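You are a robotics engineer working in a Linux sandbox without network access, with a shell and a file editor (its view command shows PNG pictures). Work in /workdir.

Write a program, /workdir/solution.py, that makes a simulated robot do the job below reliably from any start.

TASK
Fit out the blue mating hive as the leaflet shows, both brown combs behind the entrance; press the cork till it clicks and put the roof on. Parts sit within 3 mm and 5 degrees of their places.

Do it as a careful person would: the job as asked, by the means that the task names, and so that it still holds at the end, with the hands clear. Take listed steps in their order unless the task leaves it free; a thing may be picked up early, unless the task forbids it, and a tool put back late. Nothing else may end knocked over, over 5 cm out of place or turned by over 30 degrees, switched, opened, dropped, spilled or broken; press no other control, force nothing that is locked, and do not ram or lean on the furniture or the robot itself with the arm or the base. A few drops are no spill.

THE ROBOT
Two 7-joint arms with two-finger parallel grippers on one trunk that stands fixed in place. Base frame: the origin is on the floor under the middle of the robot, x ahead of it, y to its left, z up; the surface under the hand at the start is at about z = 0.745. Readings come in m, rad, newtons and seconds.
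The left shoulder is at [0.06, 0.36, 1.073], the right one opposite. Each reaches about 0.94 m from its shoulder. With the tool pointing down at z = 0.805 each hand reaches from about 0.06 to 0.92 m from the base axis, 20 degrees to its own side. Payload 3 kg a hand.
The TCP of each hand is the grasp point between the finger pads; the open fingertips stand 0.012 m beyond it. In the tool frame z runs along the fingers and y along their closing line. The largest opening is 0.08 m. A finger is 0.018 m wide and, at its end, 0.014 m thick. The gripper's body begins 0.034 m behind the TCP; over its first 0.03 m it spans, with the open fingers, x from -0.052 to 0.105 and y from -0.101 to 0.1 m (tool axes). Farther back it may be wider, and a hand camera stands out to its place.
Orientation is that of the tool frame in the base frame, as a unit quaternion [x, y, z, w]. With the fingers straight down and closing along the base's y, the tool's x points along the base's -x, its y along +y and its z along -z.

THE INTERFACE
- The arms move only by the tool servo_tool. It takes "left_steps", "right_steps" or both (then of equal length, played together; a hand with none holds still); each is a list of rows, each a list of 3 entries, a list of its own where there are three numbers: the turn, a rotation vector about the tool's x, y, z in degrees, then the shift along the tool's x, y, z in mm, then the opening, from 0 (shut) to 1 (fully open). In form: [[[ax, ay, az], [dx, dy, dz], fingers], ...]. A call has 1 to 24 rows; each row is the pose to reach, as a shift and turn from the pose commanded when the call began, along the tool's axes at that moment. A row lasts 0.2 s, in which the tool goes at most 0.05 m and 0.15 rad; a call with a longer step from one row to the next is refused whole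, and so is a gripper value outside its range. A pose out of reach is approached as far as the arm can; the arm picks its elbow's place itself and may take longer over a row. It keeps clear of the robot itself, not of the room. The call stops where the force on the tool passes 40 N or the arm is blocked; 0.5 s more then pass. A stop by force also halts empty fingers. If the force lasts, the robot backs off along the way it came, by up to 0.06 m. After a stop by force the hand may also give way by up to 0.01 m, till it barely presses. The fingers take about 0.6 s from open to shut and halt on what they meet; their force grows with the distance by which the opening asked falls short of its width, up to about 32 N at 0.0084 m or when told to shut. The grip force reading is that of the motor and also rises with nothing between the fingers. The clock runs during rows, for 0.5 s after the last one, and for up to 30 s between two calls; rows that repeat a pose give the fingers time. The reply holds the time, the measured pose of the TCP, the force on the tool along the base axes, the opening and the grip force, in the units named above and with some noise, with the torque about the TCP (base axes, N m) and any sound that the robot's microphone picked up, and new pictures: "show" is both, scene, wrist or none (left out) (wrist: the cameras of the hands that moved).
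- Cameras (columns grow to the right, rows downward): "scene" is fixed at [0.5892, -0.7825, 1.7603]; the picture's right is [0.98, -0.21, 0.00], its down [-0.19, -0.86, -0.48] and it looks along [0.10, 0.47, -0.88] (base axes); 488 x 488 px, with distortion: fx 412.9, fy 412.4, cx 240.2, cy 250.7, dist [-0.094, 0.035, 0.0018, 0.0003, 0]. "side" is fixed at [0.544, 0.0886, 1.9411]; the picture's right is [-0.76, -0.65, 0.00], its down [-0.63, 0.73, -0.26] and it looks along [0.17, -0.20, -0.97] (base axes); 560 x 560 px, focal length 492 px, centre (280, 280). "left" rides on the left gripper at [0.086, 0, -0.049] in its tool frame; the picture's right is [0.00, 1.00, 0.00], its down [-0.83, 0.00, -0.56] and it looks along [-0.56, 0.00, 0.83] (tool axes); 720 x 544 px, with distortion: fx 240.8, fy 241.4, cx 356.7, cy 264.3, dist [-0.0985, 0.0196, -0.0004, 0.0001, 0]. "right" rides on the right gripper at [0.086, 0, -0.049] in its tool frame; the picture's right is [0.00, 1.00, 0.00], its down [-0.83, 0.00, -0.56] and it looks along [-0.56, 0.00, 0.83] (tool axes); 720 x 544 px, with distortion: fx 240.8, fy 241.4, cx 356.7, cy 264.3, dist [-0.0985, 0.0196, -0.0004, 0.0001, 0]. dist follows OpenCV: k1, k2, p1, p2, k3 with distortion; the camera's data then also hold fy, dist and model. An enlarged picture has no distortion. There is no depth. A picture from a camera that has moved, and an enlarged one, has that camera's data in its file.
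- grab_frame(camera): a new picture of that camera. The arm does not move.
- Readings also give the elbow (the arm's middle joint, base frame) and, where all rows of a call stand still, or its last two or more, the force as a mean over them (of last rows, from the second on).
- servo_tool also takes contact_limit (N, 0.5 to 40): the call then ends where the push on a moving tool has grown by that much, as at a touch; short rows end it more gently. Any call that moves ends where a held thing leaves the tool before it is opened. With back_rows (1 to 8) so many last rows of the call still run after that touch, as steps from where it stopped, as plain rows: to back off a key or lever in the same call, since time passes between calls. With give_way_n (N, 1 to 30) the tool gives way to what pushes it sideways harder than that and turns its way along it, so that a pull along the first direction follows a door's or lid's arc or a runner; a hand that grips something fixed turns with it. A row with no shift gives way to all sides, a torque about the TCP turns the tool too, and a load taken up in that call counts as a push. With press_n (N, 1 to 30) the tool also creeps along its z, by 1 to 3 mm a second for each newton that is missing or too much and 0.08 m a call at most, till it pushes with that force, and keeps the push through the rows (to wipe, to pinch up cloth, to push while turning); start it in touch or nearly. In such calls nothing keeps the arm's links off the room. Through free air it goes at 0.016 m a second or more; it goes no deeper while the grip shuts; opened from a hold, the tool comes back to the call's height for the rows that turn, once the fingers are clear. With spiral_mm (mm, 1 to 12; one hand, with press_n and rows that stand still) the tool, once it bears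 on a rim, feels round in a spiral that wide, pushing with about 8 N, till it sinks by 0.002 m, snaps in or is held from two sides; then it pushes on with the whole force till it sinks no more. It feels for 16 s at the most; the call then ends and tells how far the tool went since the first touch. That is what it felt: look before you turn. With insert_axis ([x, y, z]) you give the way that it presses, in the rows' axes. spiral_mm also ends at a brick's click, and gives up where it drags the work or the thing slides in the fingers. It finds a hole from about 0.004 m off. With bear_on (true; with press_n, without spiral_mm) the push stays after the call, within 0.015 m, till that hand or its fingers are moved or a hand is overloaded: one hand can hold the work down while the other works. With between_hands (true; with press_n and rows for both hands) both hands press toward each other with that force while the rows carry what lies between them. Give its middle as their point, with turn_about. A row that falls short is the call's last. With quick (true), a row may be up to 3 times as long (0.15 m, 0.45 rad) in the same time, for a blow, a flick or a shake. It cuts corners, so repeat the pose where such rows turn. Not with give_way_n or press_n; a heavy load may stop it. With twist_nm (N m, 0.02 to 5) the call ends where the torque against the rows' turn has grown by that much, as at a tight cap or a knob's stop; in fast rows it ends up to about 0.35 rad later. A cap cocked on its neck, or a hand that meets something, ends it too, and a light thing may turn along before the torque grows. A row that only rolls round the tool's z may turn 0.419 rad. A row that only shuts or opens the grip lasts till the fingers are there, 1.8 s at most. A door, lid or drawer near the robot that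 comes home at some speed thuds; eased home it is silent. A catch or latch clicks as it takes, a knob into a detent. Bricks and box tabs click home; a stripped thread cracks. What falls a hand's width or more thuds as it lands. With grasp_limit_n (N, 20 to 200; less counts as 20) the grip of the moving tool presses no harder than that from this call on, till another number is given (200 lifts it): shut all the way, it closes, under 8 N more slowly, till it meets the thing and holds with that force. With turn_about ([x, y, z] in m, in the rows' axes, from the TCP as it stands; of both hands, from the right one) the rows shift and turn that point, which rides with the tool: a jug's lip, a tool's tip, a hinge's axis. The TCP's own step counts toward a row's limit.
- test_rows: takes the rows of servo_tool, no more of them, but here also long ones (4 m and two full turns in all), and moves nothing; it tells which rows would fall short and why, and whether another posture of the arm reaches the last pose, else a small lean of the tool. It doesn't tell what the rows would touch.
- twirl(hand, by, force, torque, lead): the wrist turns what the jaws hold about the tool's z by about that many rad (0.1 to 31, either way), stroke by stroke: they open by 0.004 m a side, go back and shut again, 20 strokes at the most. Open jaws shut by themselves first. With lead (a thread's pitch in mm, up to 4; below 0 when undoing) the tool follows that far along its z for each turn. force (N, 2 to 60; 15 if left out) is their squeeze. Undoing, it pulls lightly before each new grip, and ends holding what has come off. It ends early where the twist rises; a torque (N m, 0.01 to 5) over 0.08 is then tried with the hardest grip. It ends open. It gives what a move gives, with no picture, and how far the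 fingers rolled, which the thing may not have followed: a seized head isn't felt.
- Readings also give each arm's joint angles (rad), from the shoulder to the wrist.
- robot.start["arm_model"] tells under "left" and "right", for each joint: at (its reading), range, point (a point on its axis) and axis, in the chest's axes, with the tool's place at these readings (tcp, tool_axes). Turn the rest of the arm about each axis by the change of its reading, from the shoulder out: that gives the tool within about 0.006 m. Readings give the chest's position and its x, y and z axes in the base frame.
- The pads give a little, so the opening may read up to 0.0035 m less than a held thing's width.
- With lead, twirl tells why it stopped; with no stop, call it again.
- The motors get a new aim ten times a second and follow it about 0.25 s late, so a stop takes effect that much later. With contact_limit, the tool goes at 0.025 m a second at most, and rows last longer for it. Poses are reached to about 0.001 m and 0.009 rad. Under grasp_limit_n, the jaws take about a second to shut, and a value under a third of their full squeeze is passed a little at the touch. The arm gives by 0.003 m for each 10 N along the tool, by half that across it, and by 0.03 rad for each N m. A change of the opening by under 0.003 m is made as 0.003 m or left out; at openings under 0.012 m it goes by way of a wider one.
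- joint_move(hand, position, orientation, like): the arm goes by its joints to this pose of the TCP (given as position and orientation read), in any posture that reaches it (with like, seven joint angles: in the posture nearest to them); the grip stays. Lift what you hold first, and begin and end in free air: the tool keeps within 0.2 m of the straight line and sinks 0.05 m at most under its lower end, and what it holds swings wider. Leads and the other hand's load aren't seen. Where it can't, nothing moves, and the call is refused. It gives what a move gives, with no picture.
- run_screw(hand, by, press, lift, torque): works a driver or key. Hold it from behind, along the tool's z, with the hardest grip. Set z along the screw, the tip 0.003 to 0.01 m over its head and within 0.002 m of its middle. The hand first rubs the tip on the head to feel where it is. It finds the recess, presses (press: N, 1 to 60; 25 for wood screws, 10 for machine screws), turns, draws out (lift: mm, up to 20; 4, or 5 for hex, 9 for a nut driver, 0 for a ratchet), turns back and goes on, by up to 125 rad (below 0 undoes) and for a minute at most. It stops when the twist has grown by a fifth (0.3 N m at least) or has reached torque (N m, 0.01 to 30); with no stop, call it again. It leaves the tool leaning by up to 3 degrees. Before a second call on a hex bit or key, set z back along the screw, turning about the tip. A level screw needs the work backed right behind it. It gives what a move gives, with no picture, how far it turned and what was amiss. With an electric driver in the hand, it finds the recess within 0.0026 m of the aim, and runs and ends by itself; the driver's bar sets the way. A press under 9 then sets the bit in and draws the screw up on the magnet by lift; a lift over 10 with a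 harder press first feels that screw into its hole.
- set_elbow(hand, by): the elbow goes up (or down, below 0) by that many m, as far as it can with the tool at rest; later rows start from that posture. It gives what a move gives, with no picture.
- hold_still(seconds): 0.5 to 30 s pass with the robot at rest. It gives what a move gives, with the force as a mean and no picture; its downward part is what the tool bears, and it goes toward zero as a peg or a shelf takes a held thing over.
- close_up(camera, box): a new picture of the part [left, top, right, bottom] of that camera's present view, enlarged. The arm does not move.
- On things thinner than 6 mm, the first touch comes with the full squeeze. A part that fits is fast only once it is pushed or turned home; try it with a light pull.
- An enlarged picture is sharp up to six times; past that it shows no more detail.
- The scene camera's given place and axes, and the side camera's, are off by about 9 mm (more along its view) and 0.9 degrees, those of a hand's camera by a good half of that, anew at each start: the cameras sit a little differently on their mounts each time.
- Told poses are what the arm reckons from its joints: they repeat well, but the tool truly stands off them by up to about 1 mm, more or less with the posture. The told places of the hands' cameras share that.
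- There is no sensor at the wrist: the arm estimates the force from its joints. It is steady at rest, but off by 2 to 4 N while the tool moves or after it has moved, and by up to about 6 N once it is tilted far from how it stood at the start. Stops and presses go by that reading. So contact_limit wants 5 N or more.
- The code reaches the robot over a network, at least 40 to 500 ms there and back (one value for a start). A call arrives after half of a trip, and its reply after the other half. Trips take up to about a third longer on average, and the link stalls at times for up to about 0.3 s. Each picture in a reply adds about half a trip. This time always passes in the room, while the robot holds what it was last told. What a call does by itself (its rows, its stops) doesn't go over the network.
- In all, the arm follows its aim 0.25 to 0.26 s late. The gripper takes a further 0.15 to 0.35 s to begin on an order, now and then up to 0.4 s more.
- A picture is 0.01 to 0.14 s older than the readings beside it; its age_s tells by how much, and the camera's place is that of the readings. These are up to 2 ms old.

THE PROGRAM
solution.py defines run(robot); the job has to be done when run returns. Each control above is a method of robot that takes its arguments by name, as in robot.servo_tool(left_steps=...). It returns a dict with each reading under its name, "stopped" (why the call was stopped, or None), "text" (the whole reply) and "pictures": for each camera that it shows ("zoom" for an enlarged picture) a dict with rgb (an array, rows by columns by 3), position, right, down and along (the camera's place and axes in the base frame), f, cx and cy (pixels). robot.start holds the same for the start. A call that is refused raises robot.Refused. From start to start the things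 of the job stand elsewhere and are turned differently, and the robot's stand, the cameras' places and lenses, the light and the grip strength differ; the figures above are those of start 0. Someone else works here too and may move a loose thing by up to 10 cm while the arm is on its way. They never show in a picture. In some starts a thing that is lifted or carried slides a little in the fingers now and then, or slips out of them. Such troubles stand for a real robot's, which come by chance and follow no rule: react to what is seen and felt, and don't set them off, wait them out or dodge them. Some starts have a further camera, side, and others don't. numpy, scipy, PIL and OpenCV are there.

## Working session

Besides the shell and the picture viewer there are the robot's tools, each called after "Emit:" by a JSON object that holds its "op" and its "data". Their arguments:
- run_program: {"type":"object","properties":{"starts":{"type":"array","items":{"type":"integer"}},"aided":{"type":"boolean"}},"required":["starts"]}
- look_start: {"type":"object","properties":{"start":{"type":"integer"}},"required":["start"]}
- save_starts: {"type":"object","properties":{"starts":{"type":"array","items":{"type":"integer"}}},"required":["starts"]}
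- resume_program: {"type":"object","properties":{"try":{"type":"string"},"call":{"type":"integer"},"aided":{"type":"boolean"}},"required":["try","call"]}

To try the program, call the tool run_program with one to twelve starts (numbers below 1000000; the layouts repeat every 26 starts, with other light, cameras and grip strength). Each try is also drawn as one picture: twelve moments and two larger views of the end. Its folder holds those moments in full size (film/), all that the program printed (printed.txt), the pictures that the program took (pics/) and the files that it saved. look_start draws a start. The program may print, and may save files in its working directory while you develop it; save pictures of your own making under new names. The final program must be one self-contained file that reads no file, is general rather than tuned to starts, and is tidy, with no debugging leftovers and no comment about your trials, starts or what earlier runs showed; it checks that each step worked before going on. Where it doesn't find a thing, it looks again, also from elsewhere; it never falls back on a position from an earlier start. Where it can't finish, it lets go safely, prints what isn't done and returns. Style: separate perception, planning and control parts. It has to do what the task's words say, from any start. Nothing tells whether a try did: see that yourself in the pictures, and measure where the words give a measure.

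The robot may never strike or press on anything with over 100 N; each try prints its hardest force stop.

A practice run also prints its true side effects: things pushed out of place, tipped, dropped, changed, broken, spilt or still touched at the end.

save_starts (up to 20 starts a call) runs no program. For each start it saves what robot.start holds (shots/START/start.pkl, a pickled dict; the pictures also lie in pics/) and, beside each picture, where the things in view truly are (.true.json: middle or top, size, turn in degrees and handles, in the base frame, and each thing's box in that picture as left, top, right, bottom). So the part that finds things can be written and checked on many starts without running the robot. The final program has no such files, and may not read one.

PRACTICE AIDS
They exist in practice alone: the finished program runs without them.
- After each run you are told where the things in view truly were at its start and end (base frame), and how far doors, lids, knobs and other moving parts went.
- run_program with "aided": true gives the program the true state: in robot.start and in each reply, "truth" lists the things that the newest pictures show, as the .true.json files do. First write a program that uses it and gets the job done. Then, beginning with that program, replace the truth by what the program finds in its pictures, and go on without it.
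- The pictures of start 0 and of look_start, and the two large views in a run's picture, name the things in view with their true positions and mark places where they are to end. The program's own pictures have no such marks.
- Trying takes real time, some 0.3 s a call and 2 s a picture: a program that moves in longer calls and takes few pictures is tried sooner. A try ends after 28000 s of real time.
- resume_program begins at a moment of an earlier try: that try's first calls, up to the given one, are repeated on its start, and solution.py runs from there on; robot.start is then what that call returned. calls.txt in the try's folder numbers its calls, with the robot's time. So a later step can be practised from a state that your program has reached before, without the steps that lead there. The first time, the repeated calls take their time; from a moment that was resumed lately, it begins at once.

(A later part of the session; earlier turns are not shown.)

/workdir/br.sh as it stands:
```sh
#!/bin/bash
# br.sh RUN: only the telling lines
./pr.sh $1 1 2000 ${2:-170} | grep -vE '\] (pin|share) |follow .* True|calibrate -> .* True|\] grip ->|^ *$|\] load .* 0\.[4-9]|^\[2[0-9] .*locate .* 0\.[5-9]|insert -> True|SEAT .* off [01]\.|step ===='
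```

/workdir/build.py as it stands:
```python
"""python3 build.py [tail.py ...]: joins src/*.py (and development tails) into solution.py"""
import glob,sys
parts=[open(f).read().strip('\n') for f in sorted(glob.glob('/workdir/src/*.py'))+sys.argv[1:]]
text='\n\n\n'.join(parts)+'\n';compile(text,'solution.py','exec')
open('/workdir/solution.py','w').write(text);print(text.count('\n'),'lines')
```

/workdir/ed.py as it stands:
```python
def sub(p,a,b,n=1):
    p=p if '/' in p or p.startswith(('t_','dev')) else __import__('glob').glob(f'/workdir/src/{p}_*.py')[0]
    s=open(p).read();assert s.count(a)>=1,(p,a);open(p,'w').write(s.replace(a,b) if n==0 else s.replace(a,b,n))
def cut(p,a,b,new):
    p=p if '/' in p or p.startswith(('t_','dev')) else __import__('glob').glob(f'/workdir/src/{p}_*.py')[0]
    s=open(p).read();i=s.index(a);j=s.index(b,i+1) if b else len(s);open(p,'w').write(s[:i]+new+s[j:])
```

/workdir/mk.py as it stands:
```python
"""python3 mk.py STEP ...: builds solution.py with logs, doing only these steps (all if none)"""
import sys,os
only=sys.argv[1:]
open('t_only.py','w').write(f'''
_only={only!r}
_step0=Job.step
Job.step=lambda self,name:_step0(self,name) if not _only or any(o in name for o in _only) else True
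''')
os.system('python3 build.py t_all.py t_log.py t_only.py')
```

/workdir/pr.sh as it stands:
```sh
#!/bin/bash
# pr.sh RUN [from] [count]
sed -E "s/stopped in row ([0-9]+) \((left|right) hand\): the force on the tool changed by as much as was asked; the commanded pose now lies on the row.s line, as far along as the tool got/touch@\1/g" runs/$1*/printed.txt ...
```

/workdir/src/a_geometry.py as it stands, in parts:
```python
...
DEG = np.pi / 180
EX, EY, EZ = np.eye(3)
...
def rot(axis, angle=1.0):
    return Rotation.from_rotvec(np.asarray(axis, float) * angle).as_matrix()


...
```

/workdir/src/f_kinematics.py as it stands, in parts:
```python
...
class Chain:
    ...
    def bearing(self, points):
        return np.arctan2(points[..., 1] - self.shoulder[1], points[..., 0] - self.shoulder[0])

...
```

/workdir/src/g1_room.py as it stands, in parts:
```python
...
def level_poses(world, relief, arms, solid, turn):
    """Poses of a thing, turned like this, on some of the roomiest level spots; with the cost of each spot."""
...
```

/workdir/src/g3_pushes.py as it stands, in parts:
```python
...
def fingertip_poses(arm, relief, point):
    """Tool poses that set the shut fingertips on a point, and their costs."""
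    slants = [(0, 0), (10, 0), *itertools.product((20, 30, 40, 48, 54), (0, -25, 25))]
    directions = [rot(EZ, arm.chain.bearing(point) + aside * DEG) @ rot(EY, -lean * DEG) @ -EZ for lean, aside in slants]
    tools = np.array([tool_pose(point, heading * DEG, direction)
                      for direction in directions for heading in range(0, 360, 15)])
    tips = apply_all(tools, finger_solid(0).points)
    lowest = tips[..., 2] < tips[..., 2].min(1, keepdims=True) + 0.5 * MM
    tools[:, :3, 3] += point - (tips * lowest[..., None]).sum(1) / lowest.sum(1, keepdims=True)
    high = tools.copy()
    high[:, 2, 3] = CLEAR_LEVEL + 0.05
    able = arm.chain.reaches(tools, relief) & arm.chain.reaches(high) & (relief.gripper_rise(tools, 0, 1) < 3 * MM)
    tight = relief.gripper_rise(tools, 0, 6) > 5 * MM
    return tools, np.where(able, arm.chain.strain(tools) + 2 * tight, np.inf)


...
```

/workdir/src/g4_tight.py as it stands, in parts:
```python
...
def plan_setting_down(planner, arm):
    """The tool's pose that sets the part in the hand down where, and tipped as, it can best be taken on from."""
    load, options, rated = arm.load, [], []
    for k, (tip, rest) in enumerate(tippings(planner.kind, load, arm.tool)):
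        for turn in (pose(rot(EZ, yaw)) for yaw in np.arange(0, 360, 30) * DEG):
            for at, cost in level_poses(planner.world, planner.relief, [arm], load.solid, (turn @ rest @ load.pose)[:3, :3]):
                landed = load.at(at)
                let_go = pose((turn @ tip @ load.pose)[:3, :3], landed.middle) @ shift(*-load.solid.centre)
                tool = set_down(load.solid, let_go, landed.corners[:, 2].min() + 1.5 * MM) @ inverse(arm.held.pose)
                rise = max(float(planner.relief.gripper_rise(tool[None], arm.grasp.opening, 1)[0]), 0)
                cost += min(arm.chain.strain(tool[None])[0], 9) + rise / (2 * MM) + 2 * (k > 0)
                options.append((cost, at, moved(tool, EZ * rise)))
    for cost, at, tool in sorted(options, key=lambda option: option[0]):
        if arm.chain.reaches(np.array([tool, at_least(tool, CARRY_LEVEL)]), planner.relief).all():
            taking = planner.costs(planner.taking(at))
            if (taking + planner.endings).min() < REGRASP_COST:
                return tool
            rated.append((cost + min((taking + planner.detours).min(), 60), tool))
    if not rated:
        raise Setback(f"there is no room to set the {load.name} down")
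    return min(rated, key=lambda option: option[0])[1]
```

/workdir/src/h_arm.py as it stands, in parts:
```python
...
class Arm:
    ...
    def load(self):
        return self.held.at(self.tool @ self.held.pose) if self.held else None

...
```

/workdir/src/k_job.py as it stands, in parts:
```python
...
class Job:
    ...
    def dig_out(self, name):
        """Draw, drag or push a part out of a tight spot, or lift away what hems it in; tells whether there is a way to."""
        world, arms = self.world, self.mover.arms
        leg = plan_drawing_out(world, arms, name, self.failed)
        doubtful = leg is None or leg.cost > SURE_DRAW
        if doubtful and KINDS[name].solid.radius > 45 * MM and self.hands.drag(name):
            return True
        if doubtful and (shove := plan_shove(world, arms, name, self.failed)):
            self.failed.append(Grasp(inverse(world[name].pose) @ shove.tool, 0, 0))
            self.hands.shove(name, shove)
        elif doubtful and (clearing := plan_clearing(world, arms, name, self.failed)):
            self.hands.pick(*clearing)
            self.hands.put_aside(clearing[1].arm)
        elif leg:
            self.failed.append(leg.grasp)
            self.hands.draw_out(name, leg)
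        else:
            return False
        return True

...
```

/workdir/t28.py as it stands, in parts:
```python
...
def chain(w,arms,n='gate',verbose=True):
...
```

```bash
cd /workdir && python3 - <<'E'
from ed import *
sub('g3','''    directions = [rot(EZ, arm.chain.bearing(point) + aside * DEG) @ rot(EY, -lean * DEG) @ -EZ for lean, aside in slants]''','''    bearing = arm.chain.bearing(point)
    directions = [rot(EZ, bearing + aside * DEG) @ rot(EY, -lean * DEG) @ -EZ for lean, aside in slants]''')
sub('g4','''            for at, cost in level_poses(planner.world, planner.relief, [arm], load.solid, (turn @ rest @ load.pose)[:3, :3]):
''','''            resting = (turn @ rest @ load.pose)[:3, :3]
            for at, cost in level_poses(planner.world, planner.relief, [arm], load.solid, resting):
''')
sub('k','"""Draw, drag or push a part out of a tight spot, or lift away what hems it in; tells whether there is a way to."""','"""Draw, drag or push a part out of a tight spot, or lift away what hems it in; tells whether it can."""')
E
cp -r src /tmp/src_bak4; python3 mk.py; cat t_all.py
```

```text
3077 lines
MOST_TRIES=11
def _all(self):
    self.scout.survey();self.prepare()
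    for name in LEAFLET:
        if self.step(name): self.done.append(name)
        elif name in ('feeder','inner cover'): break
        else:
            if self.loaded_arm: self.hands.put_aside(self.loaded_arm)
            self.world.unsure.discard(name)
Job.run=_all
```

Emit:
{"op": "run_program", "data": {"starts": [5,10,11,28,30,26,33,38], "aided": true}}

```text
start 5: the program ran to its end; ended at 931 s after 378 calls; force stops 0; side effects: none; picture: runs/035_start5/film.png
truly, at the start (base frame, m): mating hive body middle [0.772, -0.145, 0.795], turned 72.0 degrees; yellow foundation frame middle [0.784, -0.475, 0.804], turned -85.0 degrees; brown comb frame middle [0.797, -0.604, 0.804], turned -85.0 degrees; brown comb frame middle [0.78, -0.433, 0.804], turned -85.0 degrees; yellow foundation frame middle [0.789, -0.518, 0.804], turned -85.0 degrees; yellow foundation frame middle [0.793, -0.561, 0.804], turned -85.0 degrees; queen excluder middle [0.775, -0.38, 0.799], turned -85.0 degrees; hive feeder middle [0.659, -0.607, 0.799], turned -85.0 degrees; bee fondant middle [0.652, -0.527, 0.79], turned -85.0 degrees; entrance gate middle [0.569, -0.45, 0.754], turned 15.0 degrees; inner cover middle [0.64, 0.194, 0.765], turned 92.0 degrees; queen cell holder middle [0.672, -0.45, 0.784], turned -85.0 degrees; hive roof middle [0.898, 0.195, 0.788], turned 1.0 degrees; feed hole cork middle [0.666, -0.395, 0.794], turned -85.0 degrees; frame board middle [0.722, -0.5, 0.79], turned -85.0 degrees; hive roof board middle [0.8, 0.22, 0.751], turned -90.0 degrees
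truly, at the end (base frame, m): mating hive body middle [0.69, -0.147, 0.795], turned 2.0 degrees; yellow foundation frame middle [0.69, -0.135, 0.799], turned 2.0 degrees; brown comb frame middle [0.658, -0.135, 0.799], turned 2.0 degrees; brown comb frame middle [0.626, -0.137, 0.799], turned 2.0 degrees; yellow foundation frame middle [0.722, -0.133, 0.799], turned 3.0 degrees; yellow foundation frame middle [0.594, -0.138, 0.799], turned 2.0 degrees; queen excluder middle [0.741, -0.132, 0.795], turned 2.0 degrees; hive feeder middle [0.774, -0.132, 0.795], turned 3.0 degrees; bee fondant middle [0.773, -0.132, 0.79], turned 5.0 degrees; entrance gate middle [0.646, -0.208, 0.779], turned 3.0 degrees; inner cover middle [0.689, -0.136, 0.849], turned 2.0 degrees; queen cell holder middle [0.642, -0.139, 0.838], turned -56.0 degrees; hive roof middle [0.69, -0.134, 0.862], turned 2.0 degrees; feed hole cork middle [0.773, -0.133, 0.847], turned -74.0 degrees; frame board middle [0.722, -0.501, 0.79], turned -85.0 degrees
                                                                                                                                                                                                                                                                                                                                                                                                                                                                                                                                                                                                                                                                                                                                                                                                                                                                                                                                                                                                                                                                                                                                                                                                                                                                                                                                                                                                             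                                                                                                                                                                                                                                                                                                                                                                                                                                                                                                                                                                                                                                                                                                                                                                                                                                                                                                                                                                                                                                                                                                                                                                      
[378 1857s] end

start 10: the program ran to its end; ended at 658 s after 327 calls; force stops 0; side effects: none; picture: runs/035_start10/film.png
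truly, at the start (base frame, m): mating hive body middle [0.727, -0.098, 0.795], turned -98.0 degrees; yellow foundation frame middle [0.845, -0.426, 0.804], turned -90.0 degrees; brown comb frame middle [0.845, -0.555, 0.804], turned -90.0 degrees; brown comb frame middle [0.845, -0.383, 0.804], turned -90.0 degrees; yellow foundation frame middle [0.845, -0.469, 0.804], turned -90.0 degrees; yellow foundation frame middle [0.845, -0.512, 0.804], turned -90.0 degrees; queen excluder middle [0.845, -0.331, 0.799], turned -90.0 degrees; hive feeder middle [0.705, -0.579, 0.799], turned 143.0 degrees; bee fondant middle [0.703, -0.474, 0.79], turned 80.0 degrees; entrance gate middle [0.663, -0.362, 0.782], turned -90.0 degrees; inner cover middle [0.69, 0.267, 0.766], turned -125.0 degrees; queen cell holder middle [0.735, -0.39, 0.784], turned -90.0 degrees; hive roof middle [0.953, 0.226, 0.785], turned -109.0 degrees; feed hole cork middle [0.735, -0.335, 0.794], turned -90.0 degrees; hive roof board middle [0.842, 0.269, 0.751], turned -93.0 degrees
truly, at the end (base frame, m): mating hive body middle [0.728, -0.099, 0.795], turned -98.0 degrees; yellow foundation frame middle [0.736, -0.134, 0.799], turned -98.0 degrees; brown comb frame middle [0.75, -0.039, 0.799], turned -98.0 degrees; brown comb frame middle [0.745, -0.071, 0.799], turned -98.0 degrees; yellow foundation frame middle [0.754, -0.007, 0.799], turned -98.0 degrees; yellow foundation frame middle [0.74, -0.102, 0.799], turned -98.0 degrees; queen excluder middle [0.733, -0.152, 0.795], turned -98.0 degrees; hive feeder middle [0.727, -0.186, 0.795], turned 82.0 degrees; bee fondant middle [0.727, -0.185, 0.79], turned 81.0 degrees; entrance gate middle [0.676, -0.045, 0.779], turned -98.0 degrees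; inner cover middle [0.739, -0.102, 0.849], turned -98.0 degrees; queen cell holder middle [0.745, -0.056, 0.837], turned -104.0 degrees; hive roof middle [0.74, -0.101, 0.862], turned 82.0 degrees; feed hole cork middle [0.728, -0.186, 0.847], turned -74.0 degrees; frame board middle [0.78, -0.445, 0.79], turned -90.0 degrees
                                                                                                                                                                                                                                                                                                                                                                                                                                                                                                                                                                                                                                                                                                                                                                                                                                                                                                                                                                                                                                                                                                                                                                                                                                                                                                                                                                                                                                                                                                                                                                                                                                                                                                                                                                                                                                                                                                                                                                                                                                                                                                                                                      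                                                                                                                                                                                                                                                                                                                                                                                                                             
[327 1531s] end

start 11: the program ran to its end; ended at 1089 s after 467 calls; force stops 0; side effects: none; picture: runs/035_start11/film.png
truly, at the start (base frame, m): mating hive body middle [0.717, -0.076, 0.795], turned -150.0 degrees; yellow foundation frame middle [0.854, -0.408, 0.804], turned -84.0 degrees; brown comb frame middle [0.867, -0.536, 0.804], turned -84.0 degrees; brown comb frame middle [0.85, -0.365, 0.804], turned -84.0 degrees; yellow foundation frame middle [0.858, -0.451, 0.804], turned -84.0 degrees; yellow foundation frame middle [0.863, -0.494, 0.804], turned -84.0 degrees; queen excluder middle [0.845, -0.313, 0.799], turned -84.0 degrees; hive feeder middle [0.767, -0.54, 0.799], turned -1.0 degrees; bee fondant middle [0.722, -0.46, 0.79], turned -84.0 degrees; entrance gate middle [0.624, -0.335, 0.75], turned -175.0 degrees; inner cover middle [0.73, 0.205, 0.767], turned 74.0 degrees; queen cell holder middle [0.712, -0.421, 0.766], turned 31.0 degrees; hive roof middle [0.895, 0.253, 0.788], turned -94.0 degrees; feed hole cork middle [0.736, -0.328, 0.794], turned -84.0 degrees
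truly, at the end (base frame, m): mating hive body middle [0.687, -0.062, 0.795], turned -170.0 degrees; yellow foundation frame middle [0.657, -0.08, 0.799], turned 10.0 degrees; brown comb frame middle [0.751, -0.062, 0.799], turned 10.0 degrees; brown comb frame middle [0.719, -0.068, 0.799], turned 10.0 degrees; yellow foundation frame middle [0.783, -0.058, 0.799], turned 10.0 degrees; yellow foundation frame middle [0.689, -0.074, 0.799], turned 10.0 degrees; queen excluder middle [0.638, -0.082, 0.795], turned 10.0 degrees; hive feeder middle [0.605, -0.09, 0.795], turned -170.0 degrees; bee fondant middle [0.605, -0.089, 0.79], turned 11.0 degrees; entrance gate middle [0.724, 0.004, 0.779], turned -170.0 degrees; inner cover middle [0.689, -0.074, 0.849], turned -169.0 degrees; queen cell holder middle [0.735, -0.065, 0.838], turned 166.0 degrees; hive roof middle [0.69, -0.075, 0.862], turned -170.0 degrees; feed hole cork middle [0.606, -0.09, 0.847], turned -47.0 degrees; frame board middle [0.792, -0.434, 0.79], turned -84.0 degrees
                                                                                                                                                                                                                                                                                                                                                                                                                                                                                                                                                                                                                                                                                                                                                                                                                                                                                                                                                                                                                                                                                                                                                                                                                                                                                                                                                                                         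                                                                                                                                                                                                                                                                                                                                                                                                                                                                                                                                                                                                                                                                                                                                                                                                                                                                                                                                                                                                                                                                                                                                                                                          
[467 2161s] end

start 28: the program ran to its end; ended at 1036 s after 426 calls; force stops 0; side effects: none; picture: runs/035_start28/film.png
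truly, at the start (base frame, m): mating hive body middle [0.726, -0.172, 0.795], turned -107.0 degrees; yellow foundation frame middle [0.791, -0.513, 0.804], turned -91.0 degrees; brown comb frame middle [0.789, -0.642, 0.804], turned -91.0 degrees; brown comb frame middle [0.792, -0.47, 0.804], turned -91.0 degrees; yellow foundation frame middle [0.791, -0.556, 0.804], turned -91.0 degrees; yellow foundation frame middle [0.79, -0.599, 0.804], turned -91.0 degrees; queen excluder middle [0.793, -0.417, 0.799], turned -91.0 degrees; hive feeder middle [0.652, -0.63, 0.799], turned -91.0 degrees; bee fondant middle [0.654, -0.55, 0.79], turned -91.0 degrees; entrance gate middle [0.56, -0.396, 0.758], turned -7.0 degrees; inner cover middle [0.696, 0.098, 0.767], turned 98.0 degrees; queen cell holder middle [0.706, -0.499, 0.784], turned 143.0 degrees; hive roof middle [0.921, 0.078, 0.786], turned 90.0 degrees; feed hole cork middle [0.683, -0.42, 0.794], turned -91.0 degrees; frame board middle [0.726, -0.531, 0.79], turned -91.0 degrees; hive roof board middle [0.805, 0.155, 0.751], turned -82.0 degrees
truly, at the end (base frame, m): mating hive body middle [0.703, -0.162, 0.795], turned -7.0 degrees; yellow foundation frame middle [0.737, -0.154, 0.799], turned -7.0 degrees; brown comb frame middle [0.673, -0.147, 0.799], turned -8.0 degrees; brown comb frame middle [0.642, -0.142, 0.799], turned -7.0 degrees; yellow foundation frame middle [0.705, -0.151, 0.799], turned -7.0 degrees; yellow foundation frame middle [0.611, -0.136, 0.799], turned -7.0 degrees; queen excluder middle [0.756, -0.156, 0.795], turned -7.0 degrees; hive feeder middle [0.789, -0.162, 0.795], turned -7.0 degrees; bee fondant middle [0.788, -0.163, 0.79], turned -8.0 degrees; entrance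 gate middle [0.649, -0.215, 0.779], turned -7.0 degrees; inner cover middle [0.705, -0.15, 0.849], turned -8.0 degrees; queen cell holder middle [0.658, -0.145, 0.838], turned -172.0 degrees; hive roof middle [0.705, -0.15, 0.862], turned 172.0 degrees; feed hole cork middle [0.788, -0.162, 0.847], turned -59.0 degrees; frame board middle [0.726, -0.531, 0.79], turned -91.0 degrees
                                                                                                                                                                                                                                                                                                                                                                                                                                                                                                                                                                                                                                                                                                                                                                                                                                                                                                                                                                                                                                                                                                                                                                                                                                                                                                                                                                                                                                                                                                                                                                                                                                                                                                                                                                                                                                                                                                                                                                                                                                                                                              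                                                                                                                                                                                                                                                                                                                                                                                                                                                                                     
[426 2105s] end

start 30: the program ran to its end; ended at 905 s after 403 calls; force stops 0; side effects: none; picture: runs/035_start30/film.png
truly, at the start (base frame, m): mating hive body middle [0.693, -0.219, 0.795], turned 58.0 degrees; yellow foundation frame middle [0.795, -0.526, 0.804], turned -90.0 degrees; brown comb frame middle [0.795, -0.655, 0.804], turned -90.0 degrees; brown comb frame middle [0.795, -0.483, 0.804], turned -90.0 degrees; yellow foundation frame middle [0.795, -0.569, 0.804], turned -90.0 degrees; yellow foundation frame middle [0.795, -0.612, 0.804], turned -90.0 degrees; queen excluder middle [0.795, -0.43, 0.799], turned -90.0 degrees; hive feeder middle [0.658, -0.645, 0.799], turned -90.0 degrees; bee fondant middle [0.642, -0.57, 0.79], turned -59.0 degrees; entrance gate middle [0.611, -0.44, 0.783], turned 67.0 degrees; inner cover middle [0.645, 0.062, 0.767], turned -40.0 degrees; queen cell holder middle [0.685, -0.49, 0.784], turned -90.0 degrees; hive roof middle [0.907, 0.128, 0.786], turned -92.0 degrees; feed hole cork middle [0.685, -0.435, 0.794], turned -90.0 degrees; frame board middle [0.73, -0.545, 0.79], turned -90.0 degrees
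truly, at the end (base frame, m): mating hive body middle [0.672, -0.175, 0.795], turned -13.0 degrees; yellow foundation frame middle [0.675, -0.164, 0.799], turned -13.0 degrees; brown comb frame middle [0.644, -0.156, 0.799], turned -13.0 degrees; brown comb frame middle [0.614, -0.148, 0.799], turned -13.0 degrees; yellow foundation frame middle [0.707, -0.171, 0.799], turned -13.0 degrees; yellow foundation frame middle [0.582, -0.141, 0.799], turned -13.0 degrees; queen excluder middle [0.726, -0.175, 0.795], turned -13.0 degrees; hive feeder middle [0.757, -0.182, 0.795], turned -12.0 degrees; bee fondant middle [0.755, -0.183, 0.79], turned -12.0 degrees; entrance gate middle [0.612, -0.222, 0.779], turned -13.0 degrees; inner cover middle [0.675, -0.164, 0.849], turned -13.0 degrees; queen cell holder middle [0.628, -0.153, 0.838], turned -61.0 degrees; hive roof middle [0.675, -0.164, 0.862], turned -13.0 degrees; feed hole cork middle [0.757, -0.183, 0.847], turned 137.0 degrees; frame board middle [0.73, -0.545, 0.79], turned -90.0 degrees
                                                                                                                                                                                                                                                                                                                                                                                                                                                                                                                                                                                                                                                                                                                                                                                                                                                                                                                                                                                                                                                                                                                                                                                                                                                                                                                                                                                   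                                                                                                                                                                                                                                                                                                                                                                                                                                                                                                                                                                                                                                                                                                                                                                                                                                                                                                                                                                                                                                                                                                                                                                                                
[403 1902s] end

start 26: the program ran to its end; ended at 1765 s after 526 calls; force stops 0; side effects: hive feeder on the floor; picture: runs/035_start26/film.png
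truly, at the start (base frame, m): mating hive body middle [0.718, -0.041, 0.795], turned 115.0 degrees; yellow foundation frame middle [0.808, -0.416, 0.804], turned -87.0 degrees; brown comb frame middle [0.815, -0.545, 0.804], turned -87.0 degrees; brown comb frame middle [0.805, -0.373, 0.804], turned -87.0 degrees; yellow foundation frame middle [0.81, -0.459, 0.804], turned -87.0 degrees; yellow foundation frame middle [0.813, -0.502, 0.804], turned -87.0 degrees; queen excluder middle [0.802, -0.32, 0.799], turned -87.0 degrees; hive feeder middle [0.663, -0.651, 0.77], turned 127.0 degrees; bee fondant middle [0.668, -0.441, 0.79], turned -93.0 degrees; entrance gate middle [0.594, -0.309, 0.751], turned -9.0 degrees; inner cover middle [0.72, 0.27, 0.767], turned -90.0 degrees; queen cell holder middle [0.658, -0.39, 0.78], turned -64.0 degrees; hive roof middle [0.87, 0.27, 0.788], turned -90.0 degrees; feed hole cork middle [0.692, -0.331, 0.794], turned -87.0 degrees; frame board middle [0.744, -0.439, 0.79], turned -87.0 degrees
truly, at the end (base frame, m): mating hive body middle [0.718, -0.041, 0.795], turned 115.0 degrees; yellow foundation frame middle [0.808, -0.416, 0.804], turned -87.0 degrees; brown comb frame middle [0.815, -0.545, 0.804], turned -87.0 degrees; brown comb frame middle [0.805, -0.373, 0.804], turned -87.0 degrees; yellow foundation frame middle [0.81, -0.459, 0.804], turned -87.0 degrees; yellow foundation frame middle [0.813, -0.502, 0.804], turned -87.0 degrees; queen excluder middle [0.802, -0.32, 0.799], turned -87.0 degrees; hive feeder middle [0.438, 0.998, 0.025], turned 134.0 degrees; bee fondant middle [0.668, -0.441, 0.79], turned -93.0 degrees; entrance gate middle [0.594, -0.309, 0.751], turned -9.0 degrees; inner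 cover middle [0.72, 0.27, 0.767], turned -90.0 degrees; queen cell holder middle [0.658, -0.39, 0.78], turned -64.0 degrees; hive roof middle [0.87, 0.27, 0.788], turned -90.0 degrees; feed hole cork middle [0.692, -0.331, 0.794], turned -87.0 degrees; frame board middle [0.744, -0.439, 0.79], turned -87.0 degrees
                                                                                                                                                                                                                                                                                                                                                                                                                                                                                                                                                                                                                                                                                                                                                                                                                                                                                                                                                                                                                                                                                                                                                                                                                                                                                                                                                                                                                                                                                                                                                                                                                                                                                                                                                                                                                                                                                                                                                                                                                                                                                                                                                                   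                                                                                                                                                                                                                                                                                                                                                                                                                
[526 2799s] end

start 33: the program ran to its end; ended at 760 s after 349 calls; force stops 0; side effects: none; picture: runs/035_start33/film.png
truly, at the start (base frame, m): mating hive body middle [0.801, -0.195, 0.795], turned 21.0 degrees; yellow foundation frame middle [0.838, -0.483, 0.804], turned -87.0 degrees; brown comb frame middle [0.845, -0.612, 0.804], turned -87.0 degrees; brown comb frame middle [0.836, -0.44, 0.804], turned -87.0 degrees; yellow foundation frame middle [0.841, -0.526, 0.804], turned -87.0 degrees; yellow foundation frame middle [0.843, -0.569, 0.804], turned -87.0 degrees; queen excluder middle [0.833, -0.387, 0.799], turned -87.0 degrees; hive feeder middle [0.717, -0.637, 0.799], turned 98.0 degrees; bee fondant middle [0.704, -0.529, 0.79], turned -87.0 degrees; entrance gate middle [0.653, -0.429, 0.782], turned -87.0 degrees; inner cover middle [0.703, 0.061, 0.765], turned 67.0 degrees; queen cell holder middle [0.757, -0.492, 0.766], turned -161.0 degrees; hive roof middle [0.932, 0.149, 0.788], turned -77.0 degrees; feed hole cork middle [0.724, -0.398, 0.794], turned -87.0 degrees; frame board middle [0.775, -0.505, 0.79], turned -87.0 degrees
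truly, at the end (base frame, m): mating hive body middle [0.744, -0.22, 0.795], turned -24.0 degrees; yellow foundation frame middle [0.662, -0.169, 0.799], turned -24.0 degrees; brown comb frame middle [0.693, -0.182, 0.799], turned -24.0 degrees; brown comb frame middle [0.721, -0.196, 0.799], turned -23.0 degrees; yellow foundation frame middle [0.75, -0.208, 0.799], turned -24.0 degrees; yellow foundation frame middle [0.779, -0.222, 0.799], turned -24.0 degrees; queen excluder middle [0.797, -0.231, 0.795], turned -24.0 degrees; hive feeder middle [0.827, -0.243, 0.795], turned 157.0 degrees; bee fondant middle [0.826, -0.244, 0.79], turned -25.0 degrees; entrance gate middle [0.678, -0.255, 0.779], turned -24.0 degrees; inner cover middle [0.75, -0.21, 0.849], turned -24.0 degrees; queen cell holder middle [0.707, -0.191, 0.837], turned 77.0 degrees; hive roof middle [0.749, -0.208, 0.862], turned -23.0 degrees; feed hole cork middle [0.827, -0.244, 0.847], turned -77.0 degrees; frame board middle [0.775, -0.505, 0.79], turned -87.0 degrees
                                                                                                                                                                                                                                                                                                                                                                                                                                                                                                                                                                                                                                                                                                                                                                                                                                                                                                                                                                                                                                                                                                                                                                                                                                                                                                                                                                                       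                                                                                                                                                                                                                                                                                                                                                                                                                                                                                                                                                                                                                                                                                                                                                                                                                                                                                                                                                                                                                                                                                                                                                                                            
[349 1669s] end

start 38: the program ran to its end; ended at 720 s after 352 calls; force stops 0; side effects: none; picture: runs/035_start38/film.png
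truly, at the start (base frame, m): mating hive body middle [0.698, -0.155, 0.795], turned -91.0 degrees; yellow foundation frame middle [0.834, -0.424, 0.804], turned -88.0 degrees; brown comb frame middle [0.838, -0.553, 0.804], turned -88.0 degrees; brown comb frame middle [0.832, -0.381, 0.804], turned -88.0 degrees; yellow foundation frame middle [0.835, -0.467, 0.804], turned -88.0 degrees; yellow foundation frame middle [0.837, -0.51, 0.804], turned -88.0 degrees; queen excluder middle [0.83, -0.328, 0.799], turned -88.0 degrees; hive feeder middle [0.701, -0.548, 0.799], turned -88.0 degrees; bee fondant middle [0.698, -0.468, 0.79], turned -88.0 degrees; entrance gate middle [0.649, -0.367, 0.782], turned -88.0 degrees; inner cover middle [0.709, 0.182, 0.767], turned 79.0 degrees; queen cell holder middle [0.722, -0.392, 0.784], turned -88.0 degrees; hive roof middle [0.925, 0.226, 0.788], turned 100.0 degrees; feed hole cork middle [0.72, -0.337, 0.794], turned -88.0 degrees; frame board middle [0.769, -0.445, 0.79], turned -88.0 degrees
truly, at the end (base frame, m): mating hive body middle [0.678, -0.12, 0.795], turned -91.0 degrees; yellow foundation frame middle [0.693, -0.026, 0.799], turned -91.0 degrees; brown comb frame middle [0.691, -0.09, 0.799], turned -91.0 degrees; brown comb frame middle [0.692, -0.058, 0.799], turned -91.0 degrees; yellow foundation frame middle [0.691, -0.122, 0.799], turned -91.0 degrees; yellow foundation frame middle [0.69, -0.154, 0.799], turned -91.0 degrees; queen excluder middle [0.689, -0.173, 0.795], turned -91.0 degrees; hive feeder middle [0.689, -0.206, 0.795], turned -91.0 degrees; bee fondant middle [0.688, -0.206, 0.79], turned -93.0 degrees; entrance gate middle [0.621, -0.073, 0.779], turned -91.0 degrees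; inner cover middle [0.691, -0.122, 0.849], turned -91.0 degrees; queen cell holder middle [0.691, -0.076, 0.838], turned -58.0 degrees; hive roof middle [0.691, -0.121, 0.862], turned 88.0 degrees; feed hole cork middle [0.689, -0.207, 0.847], turned -73.0 degrees; frame board middle [0.769, -0.445, 0.79], turned -88.0 degrees
                                                                                                                                                                                                                                                                                                                                                                                                                                                                                                                                                                                                                                                                                                                                                                                                                                                                                                                                                                                                                                                                                                                                                                                                                                                                                                                                                                                                                                                                                                                                                                                                                                                                                                                                                                                                                                                                                                                                                                                                                                                                                                                                                     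                                                                                                                                                                                                                                                                                                                                                                                                                              
[352 1627s] end
```

```bash
cd /workdir && ./br.sh 035_start26 200 | head -70
```

```text
[33 550s] locate feeder 0.60  [ 664. -650.  770.] yaw -82  true[ 1.4  0.7 -0.2] tilt 90/90
[33 570s] from_table -> r c=11.9 w=3 tcp=[-4, 45, 81] lean=45 hd=97 to None lean=45 hd=90
feeder: the jaws missed the feeder
[46 628s] locate feeder 0.62  [ 670. -666.  770.] yaw 103  true[ 1.1  0.7 -0. ] tilt 90/90
[51 651s] locate feeder 0.49  [ 670. -666.  770.] yaw -77  true[ 1.2  0.8 -0.3] tilt 90/90
[51 668s] from_table -> r c=13.8 w=3 tcp=[-6, 45, 83] lean=45 hd=103 to None lean=45 hd=90
feeder: the jaws missed the feeder
[64 725s] locate feeder 0.57  [ 677. -680.  770.] yaw 109  true[ 0.8 -0.2  0.1] tilt 90/90
[69 748s] locate feeder 0.61  [ 677. -680.  770.] yaw 109  true[ 1.  -0.3 -0.1] tilt 90/90
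[69 748s] from_table -> NONE
[69 753s] drag feeder
[69 753s] draw_out c=4.6 w=4 lean=30 hd=93
[76 786s] put_aside feeder
[86 877s] locate feeder 0.73  [ 669. -226.  787.] yaw 72  true[1.3 1.3 0.1] tilt 0/0
[86 877s] from_table -> r c=0.1 w=3 tcp=[24, 0, 78] lean=0 hd=-18 to hive lean=0 hd=25
[94 905s]    reply stopped in row 5 (right hand): the held thing left the tool; the commanded pose is now the measured one stopped in row 5 (right hand): the held thing left the tool; the commanded po
feeder: the right arm did not get there: stopped in row 5 (right hand): the held thing left the tool; the commanded pose is now the measured one
[95 908s]    reply None heard: thud F [-0.2 -0.4  0.1] z 943.5
[98 916s] locate feeder 0.61  [518. 130. 794.] yaw 1  true[  80.5 -868.3  769. ] tilt 90/90
[103 938s] locate feeder 0.00    
[110 970s] locate feeder 0.00    
[122 1012s] locate feeder 0.42  [522. 130. 792.] yaw 119  true[  84.2 -867.5  766.6] tilt 170/90
[126 1032s] locate feeder 0.00    
[132 1057s] locate feeder 0.00    
[139 1086s] locate feeder 0.00    
[150 1129s] locate feeder 0.42  [ 817. -542.  797.] yaw 105  true[  378.6 -1539.8   772.1] tilt 173/90
[154 1151s] locate feeder 0.46  [ 815. -542.  797.] yaw 108  true[  377.4 -1539.8   772. ] tilt 172/90
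[158 1170s] locate feeder 0.94  [ 632. -704.  807.] yaw -39  true[  194.3 -1702.3   782. ] tilt 39/90
[158 1171s] from_table -> r c=1.6 w=3 tcp=[24, 0, 78] lean=25 hd=50 to hive lean=15 hd=-155
[160 1182s] follow feeder False 0.05/319 [-0.5 -0.4 -0.4] [-0.2  0.   0.5]  true[  194.  -1702.    781.5] tilt 39/90
feeder: the feeder is not where it was
[164 1198s] locate feeder 0.77  [ 812. -522.  803.] yaw -150  true[  373.6 -1519.9   778. ] tilt 74/90
[168 1217s] locate feeder 0.00    
[175 1257s] locate feeder 0.00    
[186 1300s] locate feeder 0.00    
[197 1348s] locate feeder 0.44  [ 816. -542.  797.] yaw 89  true[  378.  -1539.6   771.5] tilt 173/90
[201 1379s] locate feeder 0.43  [ 816. -542.  797.] yaw 108  true[  377.7 -1539.6   771.7] tilt 172/90
[205 1399s] locate feeder 0.88  [ 630. -700.  808.] yaw -46  true[  192.  -1698.4   783.1] tilt 39/90
[205 1399s] from_table -> r c=2.4 w=3 tcp=[24, -1, 78] lean=9 hd=-136 to hive lean=30 hd=26
[208 1417s] follow feeder False 0.04/351 [ 0.6  0.6 -0.1] [ 0.7 -0.7 -0.8]  true[  192.1 -1698.4   783. ] tilt 40/90
feeder: the feeder is not where it was
[212 1431s] locate feeder 0.00    
[217 1454s] locate feeder 0.00    
[224 1488s] locate feeder 0.00    
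[235 1528s] locate feeder 0.69  [ 508. -436.  802.] yaw 89  true[   70.4 -1433.9   777.3] tilt 81/90
[239 1546s] locate feeder 0.00    
[244 1568s] locate feeder 0.00    
[251 1604s] locate feeder 0.00    
[262 1643s] locate feeder 0.45  [ 817. -541.  797.] yaw -66  true[  378.6 -1539.5   771.8] tilt 173/90
[266 1663s] locate feeder 0.45  [ 816. -541.  797.] yaw -70  true[  377.8 -1539.5   772.4] tilt 172/90
[270 1682s] locate feeder 0.00    
[277 1710s] locate feeder 0.00    
[288 1749s] locate feeder 0.51  [ 805. -373.  797.] yaw -84  true[  367.2 -1370.7   771.6] tilt 164/90
[292 1767s] locate feeder 0.51  [ 804. -370.  800.] yaw -81  true[  366.4 -1367.7   775. ] tilt 163/90
[296 1786s] locate feeder 0.00    
[303 1818s] locate feeder 0.00    
feeder: the feeder was not found
[307 1843s] locate feeder 0.45  [ 805. -370.  799.] yaw -81  true[  366.6 -1368.4   774.2] tilt 164/90
[311 1863s] locate feeder 0.00    
[318 1899s] locate feeder 0.00    
[329 1942s] locate feeder 0.30  [ 805. -371.  798.] yaw 95  true[  367.3 -1369.2   773. ] tilt 17/90
[333 1962s] locate feeder 0.48  [ 805. -370.  800.] yaw -81  true[  366.7 -1367.8   775.2] tilt 163/90
[337 1983s] locate feeder 0.00    
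[344 2022s] locate feeder 0.00    
[355 2064s] locate feeder 0.42  [ 817. -542.  797.] yaw 98  true[  378.5 -1539.5   771.8] tilt 173/90
[359 2085s] locate feeder 0.48  [ 816. -542.  797.] yaw 112  true[  377.7 -1539.7   771.5] tilt 172/90
[363 2102s] locate feeder 0.93  [ 633. -704.  808.] yaw -38  true[  195.2 -1701.9   783.3] tilt 39/90
[363 2102s] from_table -> r c=2.9 w=3 tcp=[24, 0, 82] lean=39 hd=52 to hive lean=0 hd=25
[365 2113s] follow feeder False 0.06/364 [ 0.8 -2.3  0.6] [-1.6 -0.5 -0.4]  true[  194.8 -1703.1   783. ] tilt 38/90
feeder: the feeder is not where it was
```

```bash
cd /workdir && for s in 5 10 11 28 30 33 38; do echo "== $s"; grep -vE '^\[|^ *$' runs/035_start$s/printed.txt | cut -c1-160; done
```

```text
== 5
The hive is fitted out.
== 10
The hive is fitted out.
== 11
cell holder: the right hand touched something on its way down
The hive is fitted out.
== 28
gate: the gate has shifted in the fingers
gate: the gate is not where it was
The hive is fitted out.
== 30
hive: the hive is not where it was
cork: the right arm did not get there: stopped in row 5 (right hand): the held thing left the tool; the commanded pose is now the measured one
The hive is fitted out.
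== 33
The hive is fitted out.
== 38
The hive is fitted out.
```

```bash
cd /workdir && ./pr.sh 035_start26 1 2000 260 | awk -F'[][ ]' '$2>=76 && $2<=96' ; sed -n 84,98p runs/035_start26/calls.txt | cut -c1-200; python3 - <<'E'
import pickle,numpy as np
J=pickle.load(open('runs/035_start26/joints.pkl','rb'))
for n,c,t,a in J:
    if 84<=n<=96: print(n,c,round(t,1),np.round(a[1][0],4),np.round(a[1][1],3),round(a[1][4],4))
E
ls runs/035_start26 | head; ./pr.sh 035_start30 1 2000 200 | grep -B6 -A6 "left the tool" | head -30
```

```text
[76 786s] put_aside feeder
[86 877s] locate feeder 0.73  [ 669. -226.  787.] yaw 72  true[1.3 1.3 0.1] tilt 0/0
[86 877s] from_table -> r c=0.1 w=3 tcp=[24, 0, 78] lean=0 hd=-18 to hive lean=0 hd=25
[88 884s] follow feeder True 0.69/330 [-0.4 -0.1 -0.1] [0.1 0.2 0.1]  true[1.4 1.1 0. ] tilt 0/0
[90 889s] follow feeder True 0.62/316 [-0.1  0.   0. ] [-0.  -0.  -0.1]  true[1.3 1.  0. ] tilt 0/0
[92 895s] grip -> width 2.9 F [ 0.6  0.4 -0.3]
[94 905s]    reply stopped in row 5 (right hand): the held thing left the tool; the commanded pose is now the measured one stopped in row 5 (right hand): the held thing left the tool; the commanded pose is now the measured one F [ 0.4 -0.6 -0.7] z 957.9
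[95 908s]    reply None heard: thud F [-0.2 -0.4  0.1] z 943.5
84 326.6 s servo_tool
85 330.4 s servo_tool
86 330.8 s close_up
87 336.6 s servo_tool
88 337.1 s close_up
89 340.2 s servo_tool
90 340.6 s close_up
91 343.9 s servo_tool
92 345.4 s servo_tool
93 348.3 s servo_tool
94 350.2 s servo_tool
95 352.4 s servo_tool
96 352.8 s close_up
97 356.8 s servo_tool
98 357.2 s close_up
84 servo_tool 326.6 [ 0.6813 -0.2545  0.9451] [ 0.289  0.957 -0.002 -0.001] 0.0111
85 servo_tool 330.4 [ 0.6736 -0.218   0.9454] [-0.473  0.881  0.     0.001] 0.0111
87 servo_tool 336.6 [ 0.6618 -0.2483  0.892 ] [0.157 0.988 0.004 0.   ] 0.0141
89 servo_tool 340.2 [ 0.6622 -0.2484  0.8535] [ 0.156  0.988 -0.001  0.   ] 0.0141
91 servo_tool 343.9 [ 0.6612 -0.2491  0.8228] [0.156 0.988 0.004 0.   ] 0.0141
92 servo_tool 345.4 [ 0.6612 -0.2491  0.823 ] [0.156 0.988 0.004 0.   ] 0.0029
93 servo_tool 348.3 [ 0.6616 -0.2486  0.9582] [ 0.157  0.988  0.003 -0.004] 0.0029
94 servo_tool 350.2 [ 0.6702 -0.1155  0.9579] [-0.038  0.999  0.001 -0.004] 0.0
95 servo_tool 352.4 [ 0.6924 -0.1015  0.9435] [0.186 0.983 0.001 0.002] 0.0
calls.txt
film
film.png
joints.pkl
log.pkl
o026_lfeeder.jpg
o028_lfeeder.jpg
o030_lfeeder.jpg
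o033_lfeeder.jpg
o035_ffeeder.jpg
[290 1455s] SEAT cell holder 0.78/562 off 1.1mm 0.0deg [ 0.7  0.8 -0. ] [-0.   0.   0.5]  true[ 0.3 -2.   1.1] tilt 0/0
[290 1455s] step =========== cork [ 0.2  0.2 -0. ] [-0.1  0.3  0.4]
[290 1456s] from_table -> r c=0.7 w=30 tcp=[0, 0, 27] lean=0 hd=45 to inner cover lean=0 hd=60
[292 1462s] follow cork True 0.92/567 [ 0.3 -0.1  0.9] [ 0.8  0.3 -0.4]  true[-0.1 -1.7  1.2] tilt 1/0
[294 1466s] follow cork True 0.93/514 [ 0.  -0.2 -0.3] [-0.2 -0.1 -0.4]  true[-0.3 -1.7  1. ] tilt 0/0
[296 1471s] grip -> width 28.3 F [1.6 0.6 0.2]
[298 1479s]    reply stopped in row 5 (right hand): the held thing left the tool; the commanded pose is now the measured one heard: thud | stopped in row 5 (right hand): the held thing left the tool; 
cork: the right arm did not get there: stopped in row 5 (right hand): the held thing left the tool; the commanded pose is now the measured one
[302 1490s] locate cork 0.39  [ 703. -339.  762.] yaw 102  true[-1.4  5.6  2.6] tilt 176/61
[307 1507s] locate cork 0.53  [ 704. -346.  761.] yaw 53  true[ 0.4 -1.2  1.7] tilt 74/61
[307 1553s] from_table -> r c=11.5 w=30 tcp=[0, 1, 19] lean=1 hd=54 to None lean=15 hd=-0
[309 1585s] follow cork True 0.77/599 [-1.4 -1.5  1. ] [-4.6  6.4 -0.5]  true[ 0.3 -2.2  1.9] tilt 68/61
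[312 1593s] follow cork True 0.90/553 [-2.1 -0.2 -0.1] [-1.2  7.4 -0.3]  true[ 0.3 -2.2  1.5] tilt 60/61
[314 1600s] grip -> width 28.5 F [ 1.8  2.5 -0.7]
```

View /workdir/runs/035_start26/film.png

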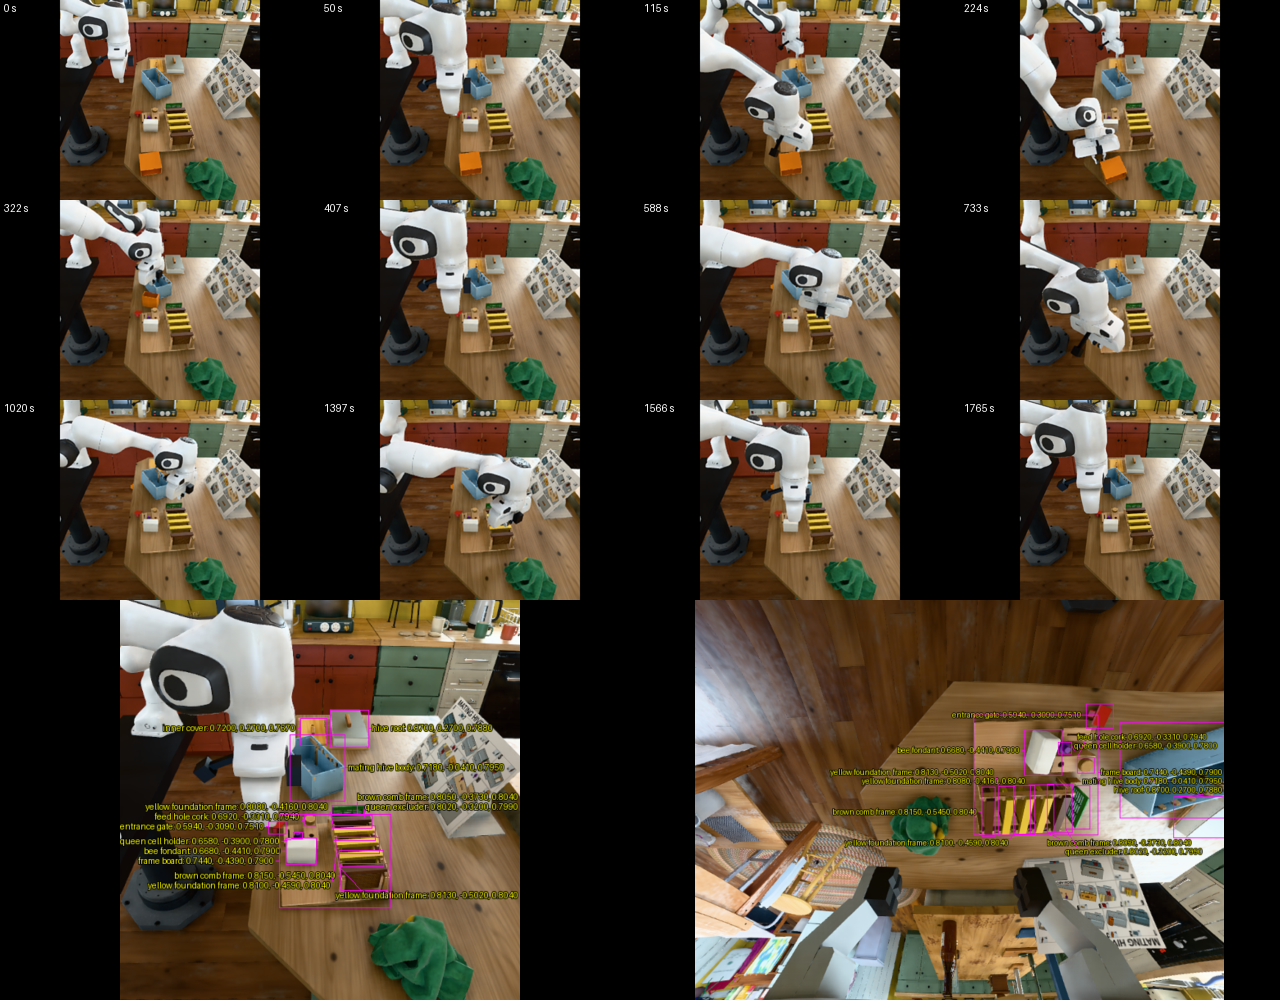

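```bash
cd /workdir && for f in runs/0[1-3]*/printed.txt; do grep -n "reply.*left the tool" $f | while IFS=: read ln rest; do echo "$f: $(echo "$rest" | sed -E 's/^(\[[0-9]+).*row ([0-9]+).* z ([0-9.]+)$/\1] row \2 z \3/' | cut -c1-40) | $(tail -n +$((ln+1)) $f | grep -v '^\[' | head -1 | cut -c1-22) | $(tail -n +$((ln+1)) $f | grep -m2 'locate' | sed -E 's/^\[[0-9]+ [0-9]+s\] locate//' | cut -c1-95 | tr '\n' ';')"; done; done | sed 's/runs\///; s/\/printed.txt//'
```

```text
017_start9: [37] row 22 z 851.2 | feeder: the feeder lef |  feeder 0.57  [ 832. -123.  801.] yaw 146  true[-2.1 -0.9  6.2] tilt 178/0; feeder 0.59  [ 832. -123.  801.] yaw 108  true[-2.2 -0.9  6.5] tilt 178/0;
018_start9: [31] row 5 z 958.9 | feeder: the right arm  |  feeder 0.00    ; feeder 0.67  [ 588. -572.  796.] yaw 45  true[-0.7 -0.8 -0.1] tilt 12/12;
026_start0: [212] row 6 z 958.5 | yellow frame 2: the ri |  yellow frame 2 0.79  [ 954. -188.  753.] yaw 120  true[-0.2 -0.4 -0.3] tilt 87/87; gate 0.84  [ 593. -310.  751.] yaw -5  true[-0.9 -1.  -0.3] tilt 65/66;
026_start0: [248] row 5 z 777.8 | Not done: yellow frame |  gate 0.00    ; gate 0.88  [ 598. -308.  752.] yaw -20  true[-0.8 -1.1  0.8] tilt 66/67;
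029_start0: [212] row 6 z 958.8 | yellow frame 2: the ri |  yellow frame 2 0.77  [ 973. -190.  753.] yaw 121  true[ 0.6 -0.8 -0.1] tilt 87/87; yellow frame 2 0.69  [ 972. -191.  752.] yaw 120  true[ 0.4 -1.5 -0.6] tilt 86/87;
031_start0: [305] row 10 z 898.3 | yellow frame 2: the ri |  yellow frame 2 0.69  [ 685. -513.  765.] yaw -13  true[-0.7  0.  -0.4] tilt 85/87; yellow frame 2 0.71  [ 686. -513.  765.] yaw -13  true[-0.5  0.2 -0.4] tilt 86/87;
032_start2: [336] row 4 z 771.7 | cell holder: the jaws  |  gate 0.79  [ 684. -288.  750.] yaw 71  true[ 0.   1.4 -0.3] tilt 63/64; gate 0.82  [ 684. -287.  749.] yaw 71  true[-0.   1.6 -0.7] tilt 63/64;
033_start1: [306] row 9 z 912.3 | roof: the left arm did |  roof 0.87  [857. 112. 788.] yaw -42  true[ 0.3 -1.2  0. ] tilt 0/0;
033_start4: [218] row 10 z 944.0 | fondant: the right arm |  fondant 0.81  [ 672. -620.  775.] yaw -65  true[ 0.4 -0.4  0.4] tilt 90/90; fondant 0.78  [ 673. -621.  775.] yaw 115  true[ 0.5 -0.5  0.1] tilt 90/90;
033_start4: [581] row 6 z 869.8 | yellow frame 1: the ri |  yellow frame 1 0.71 frame board [ 795. -526.  804.] yaw -90  true[ 0.3 -0.2  0.4] tilt 0/0; roof 0.90  [838. 153. 787.] yaw 92  true[ 0.   1.1 -0.7] tilt 1/0;
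035_start26: [94] row 5 z 957.9 | feeder: the right arm  |  feeder 0.61  [518. 130. 794.] yaw 1  true[  80.5 -868.3  769. ] tilt 90/90; feeder 0.00    ;
035_start30: [298] row 5 z 906.5 | cork: the right arm di |  cork 0.39  [ 703. -339.  762.] yaw 102  true[-1.4  5.6  2.6] tilt 176/61; cork 0.53  [ 704. -346.  761.] yaw 53  true[ 0.4 -1.2  1.7] tilt 74/61;
```

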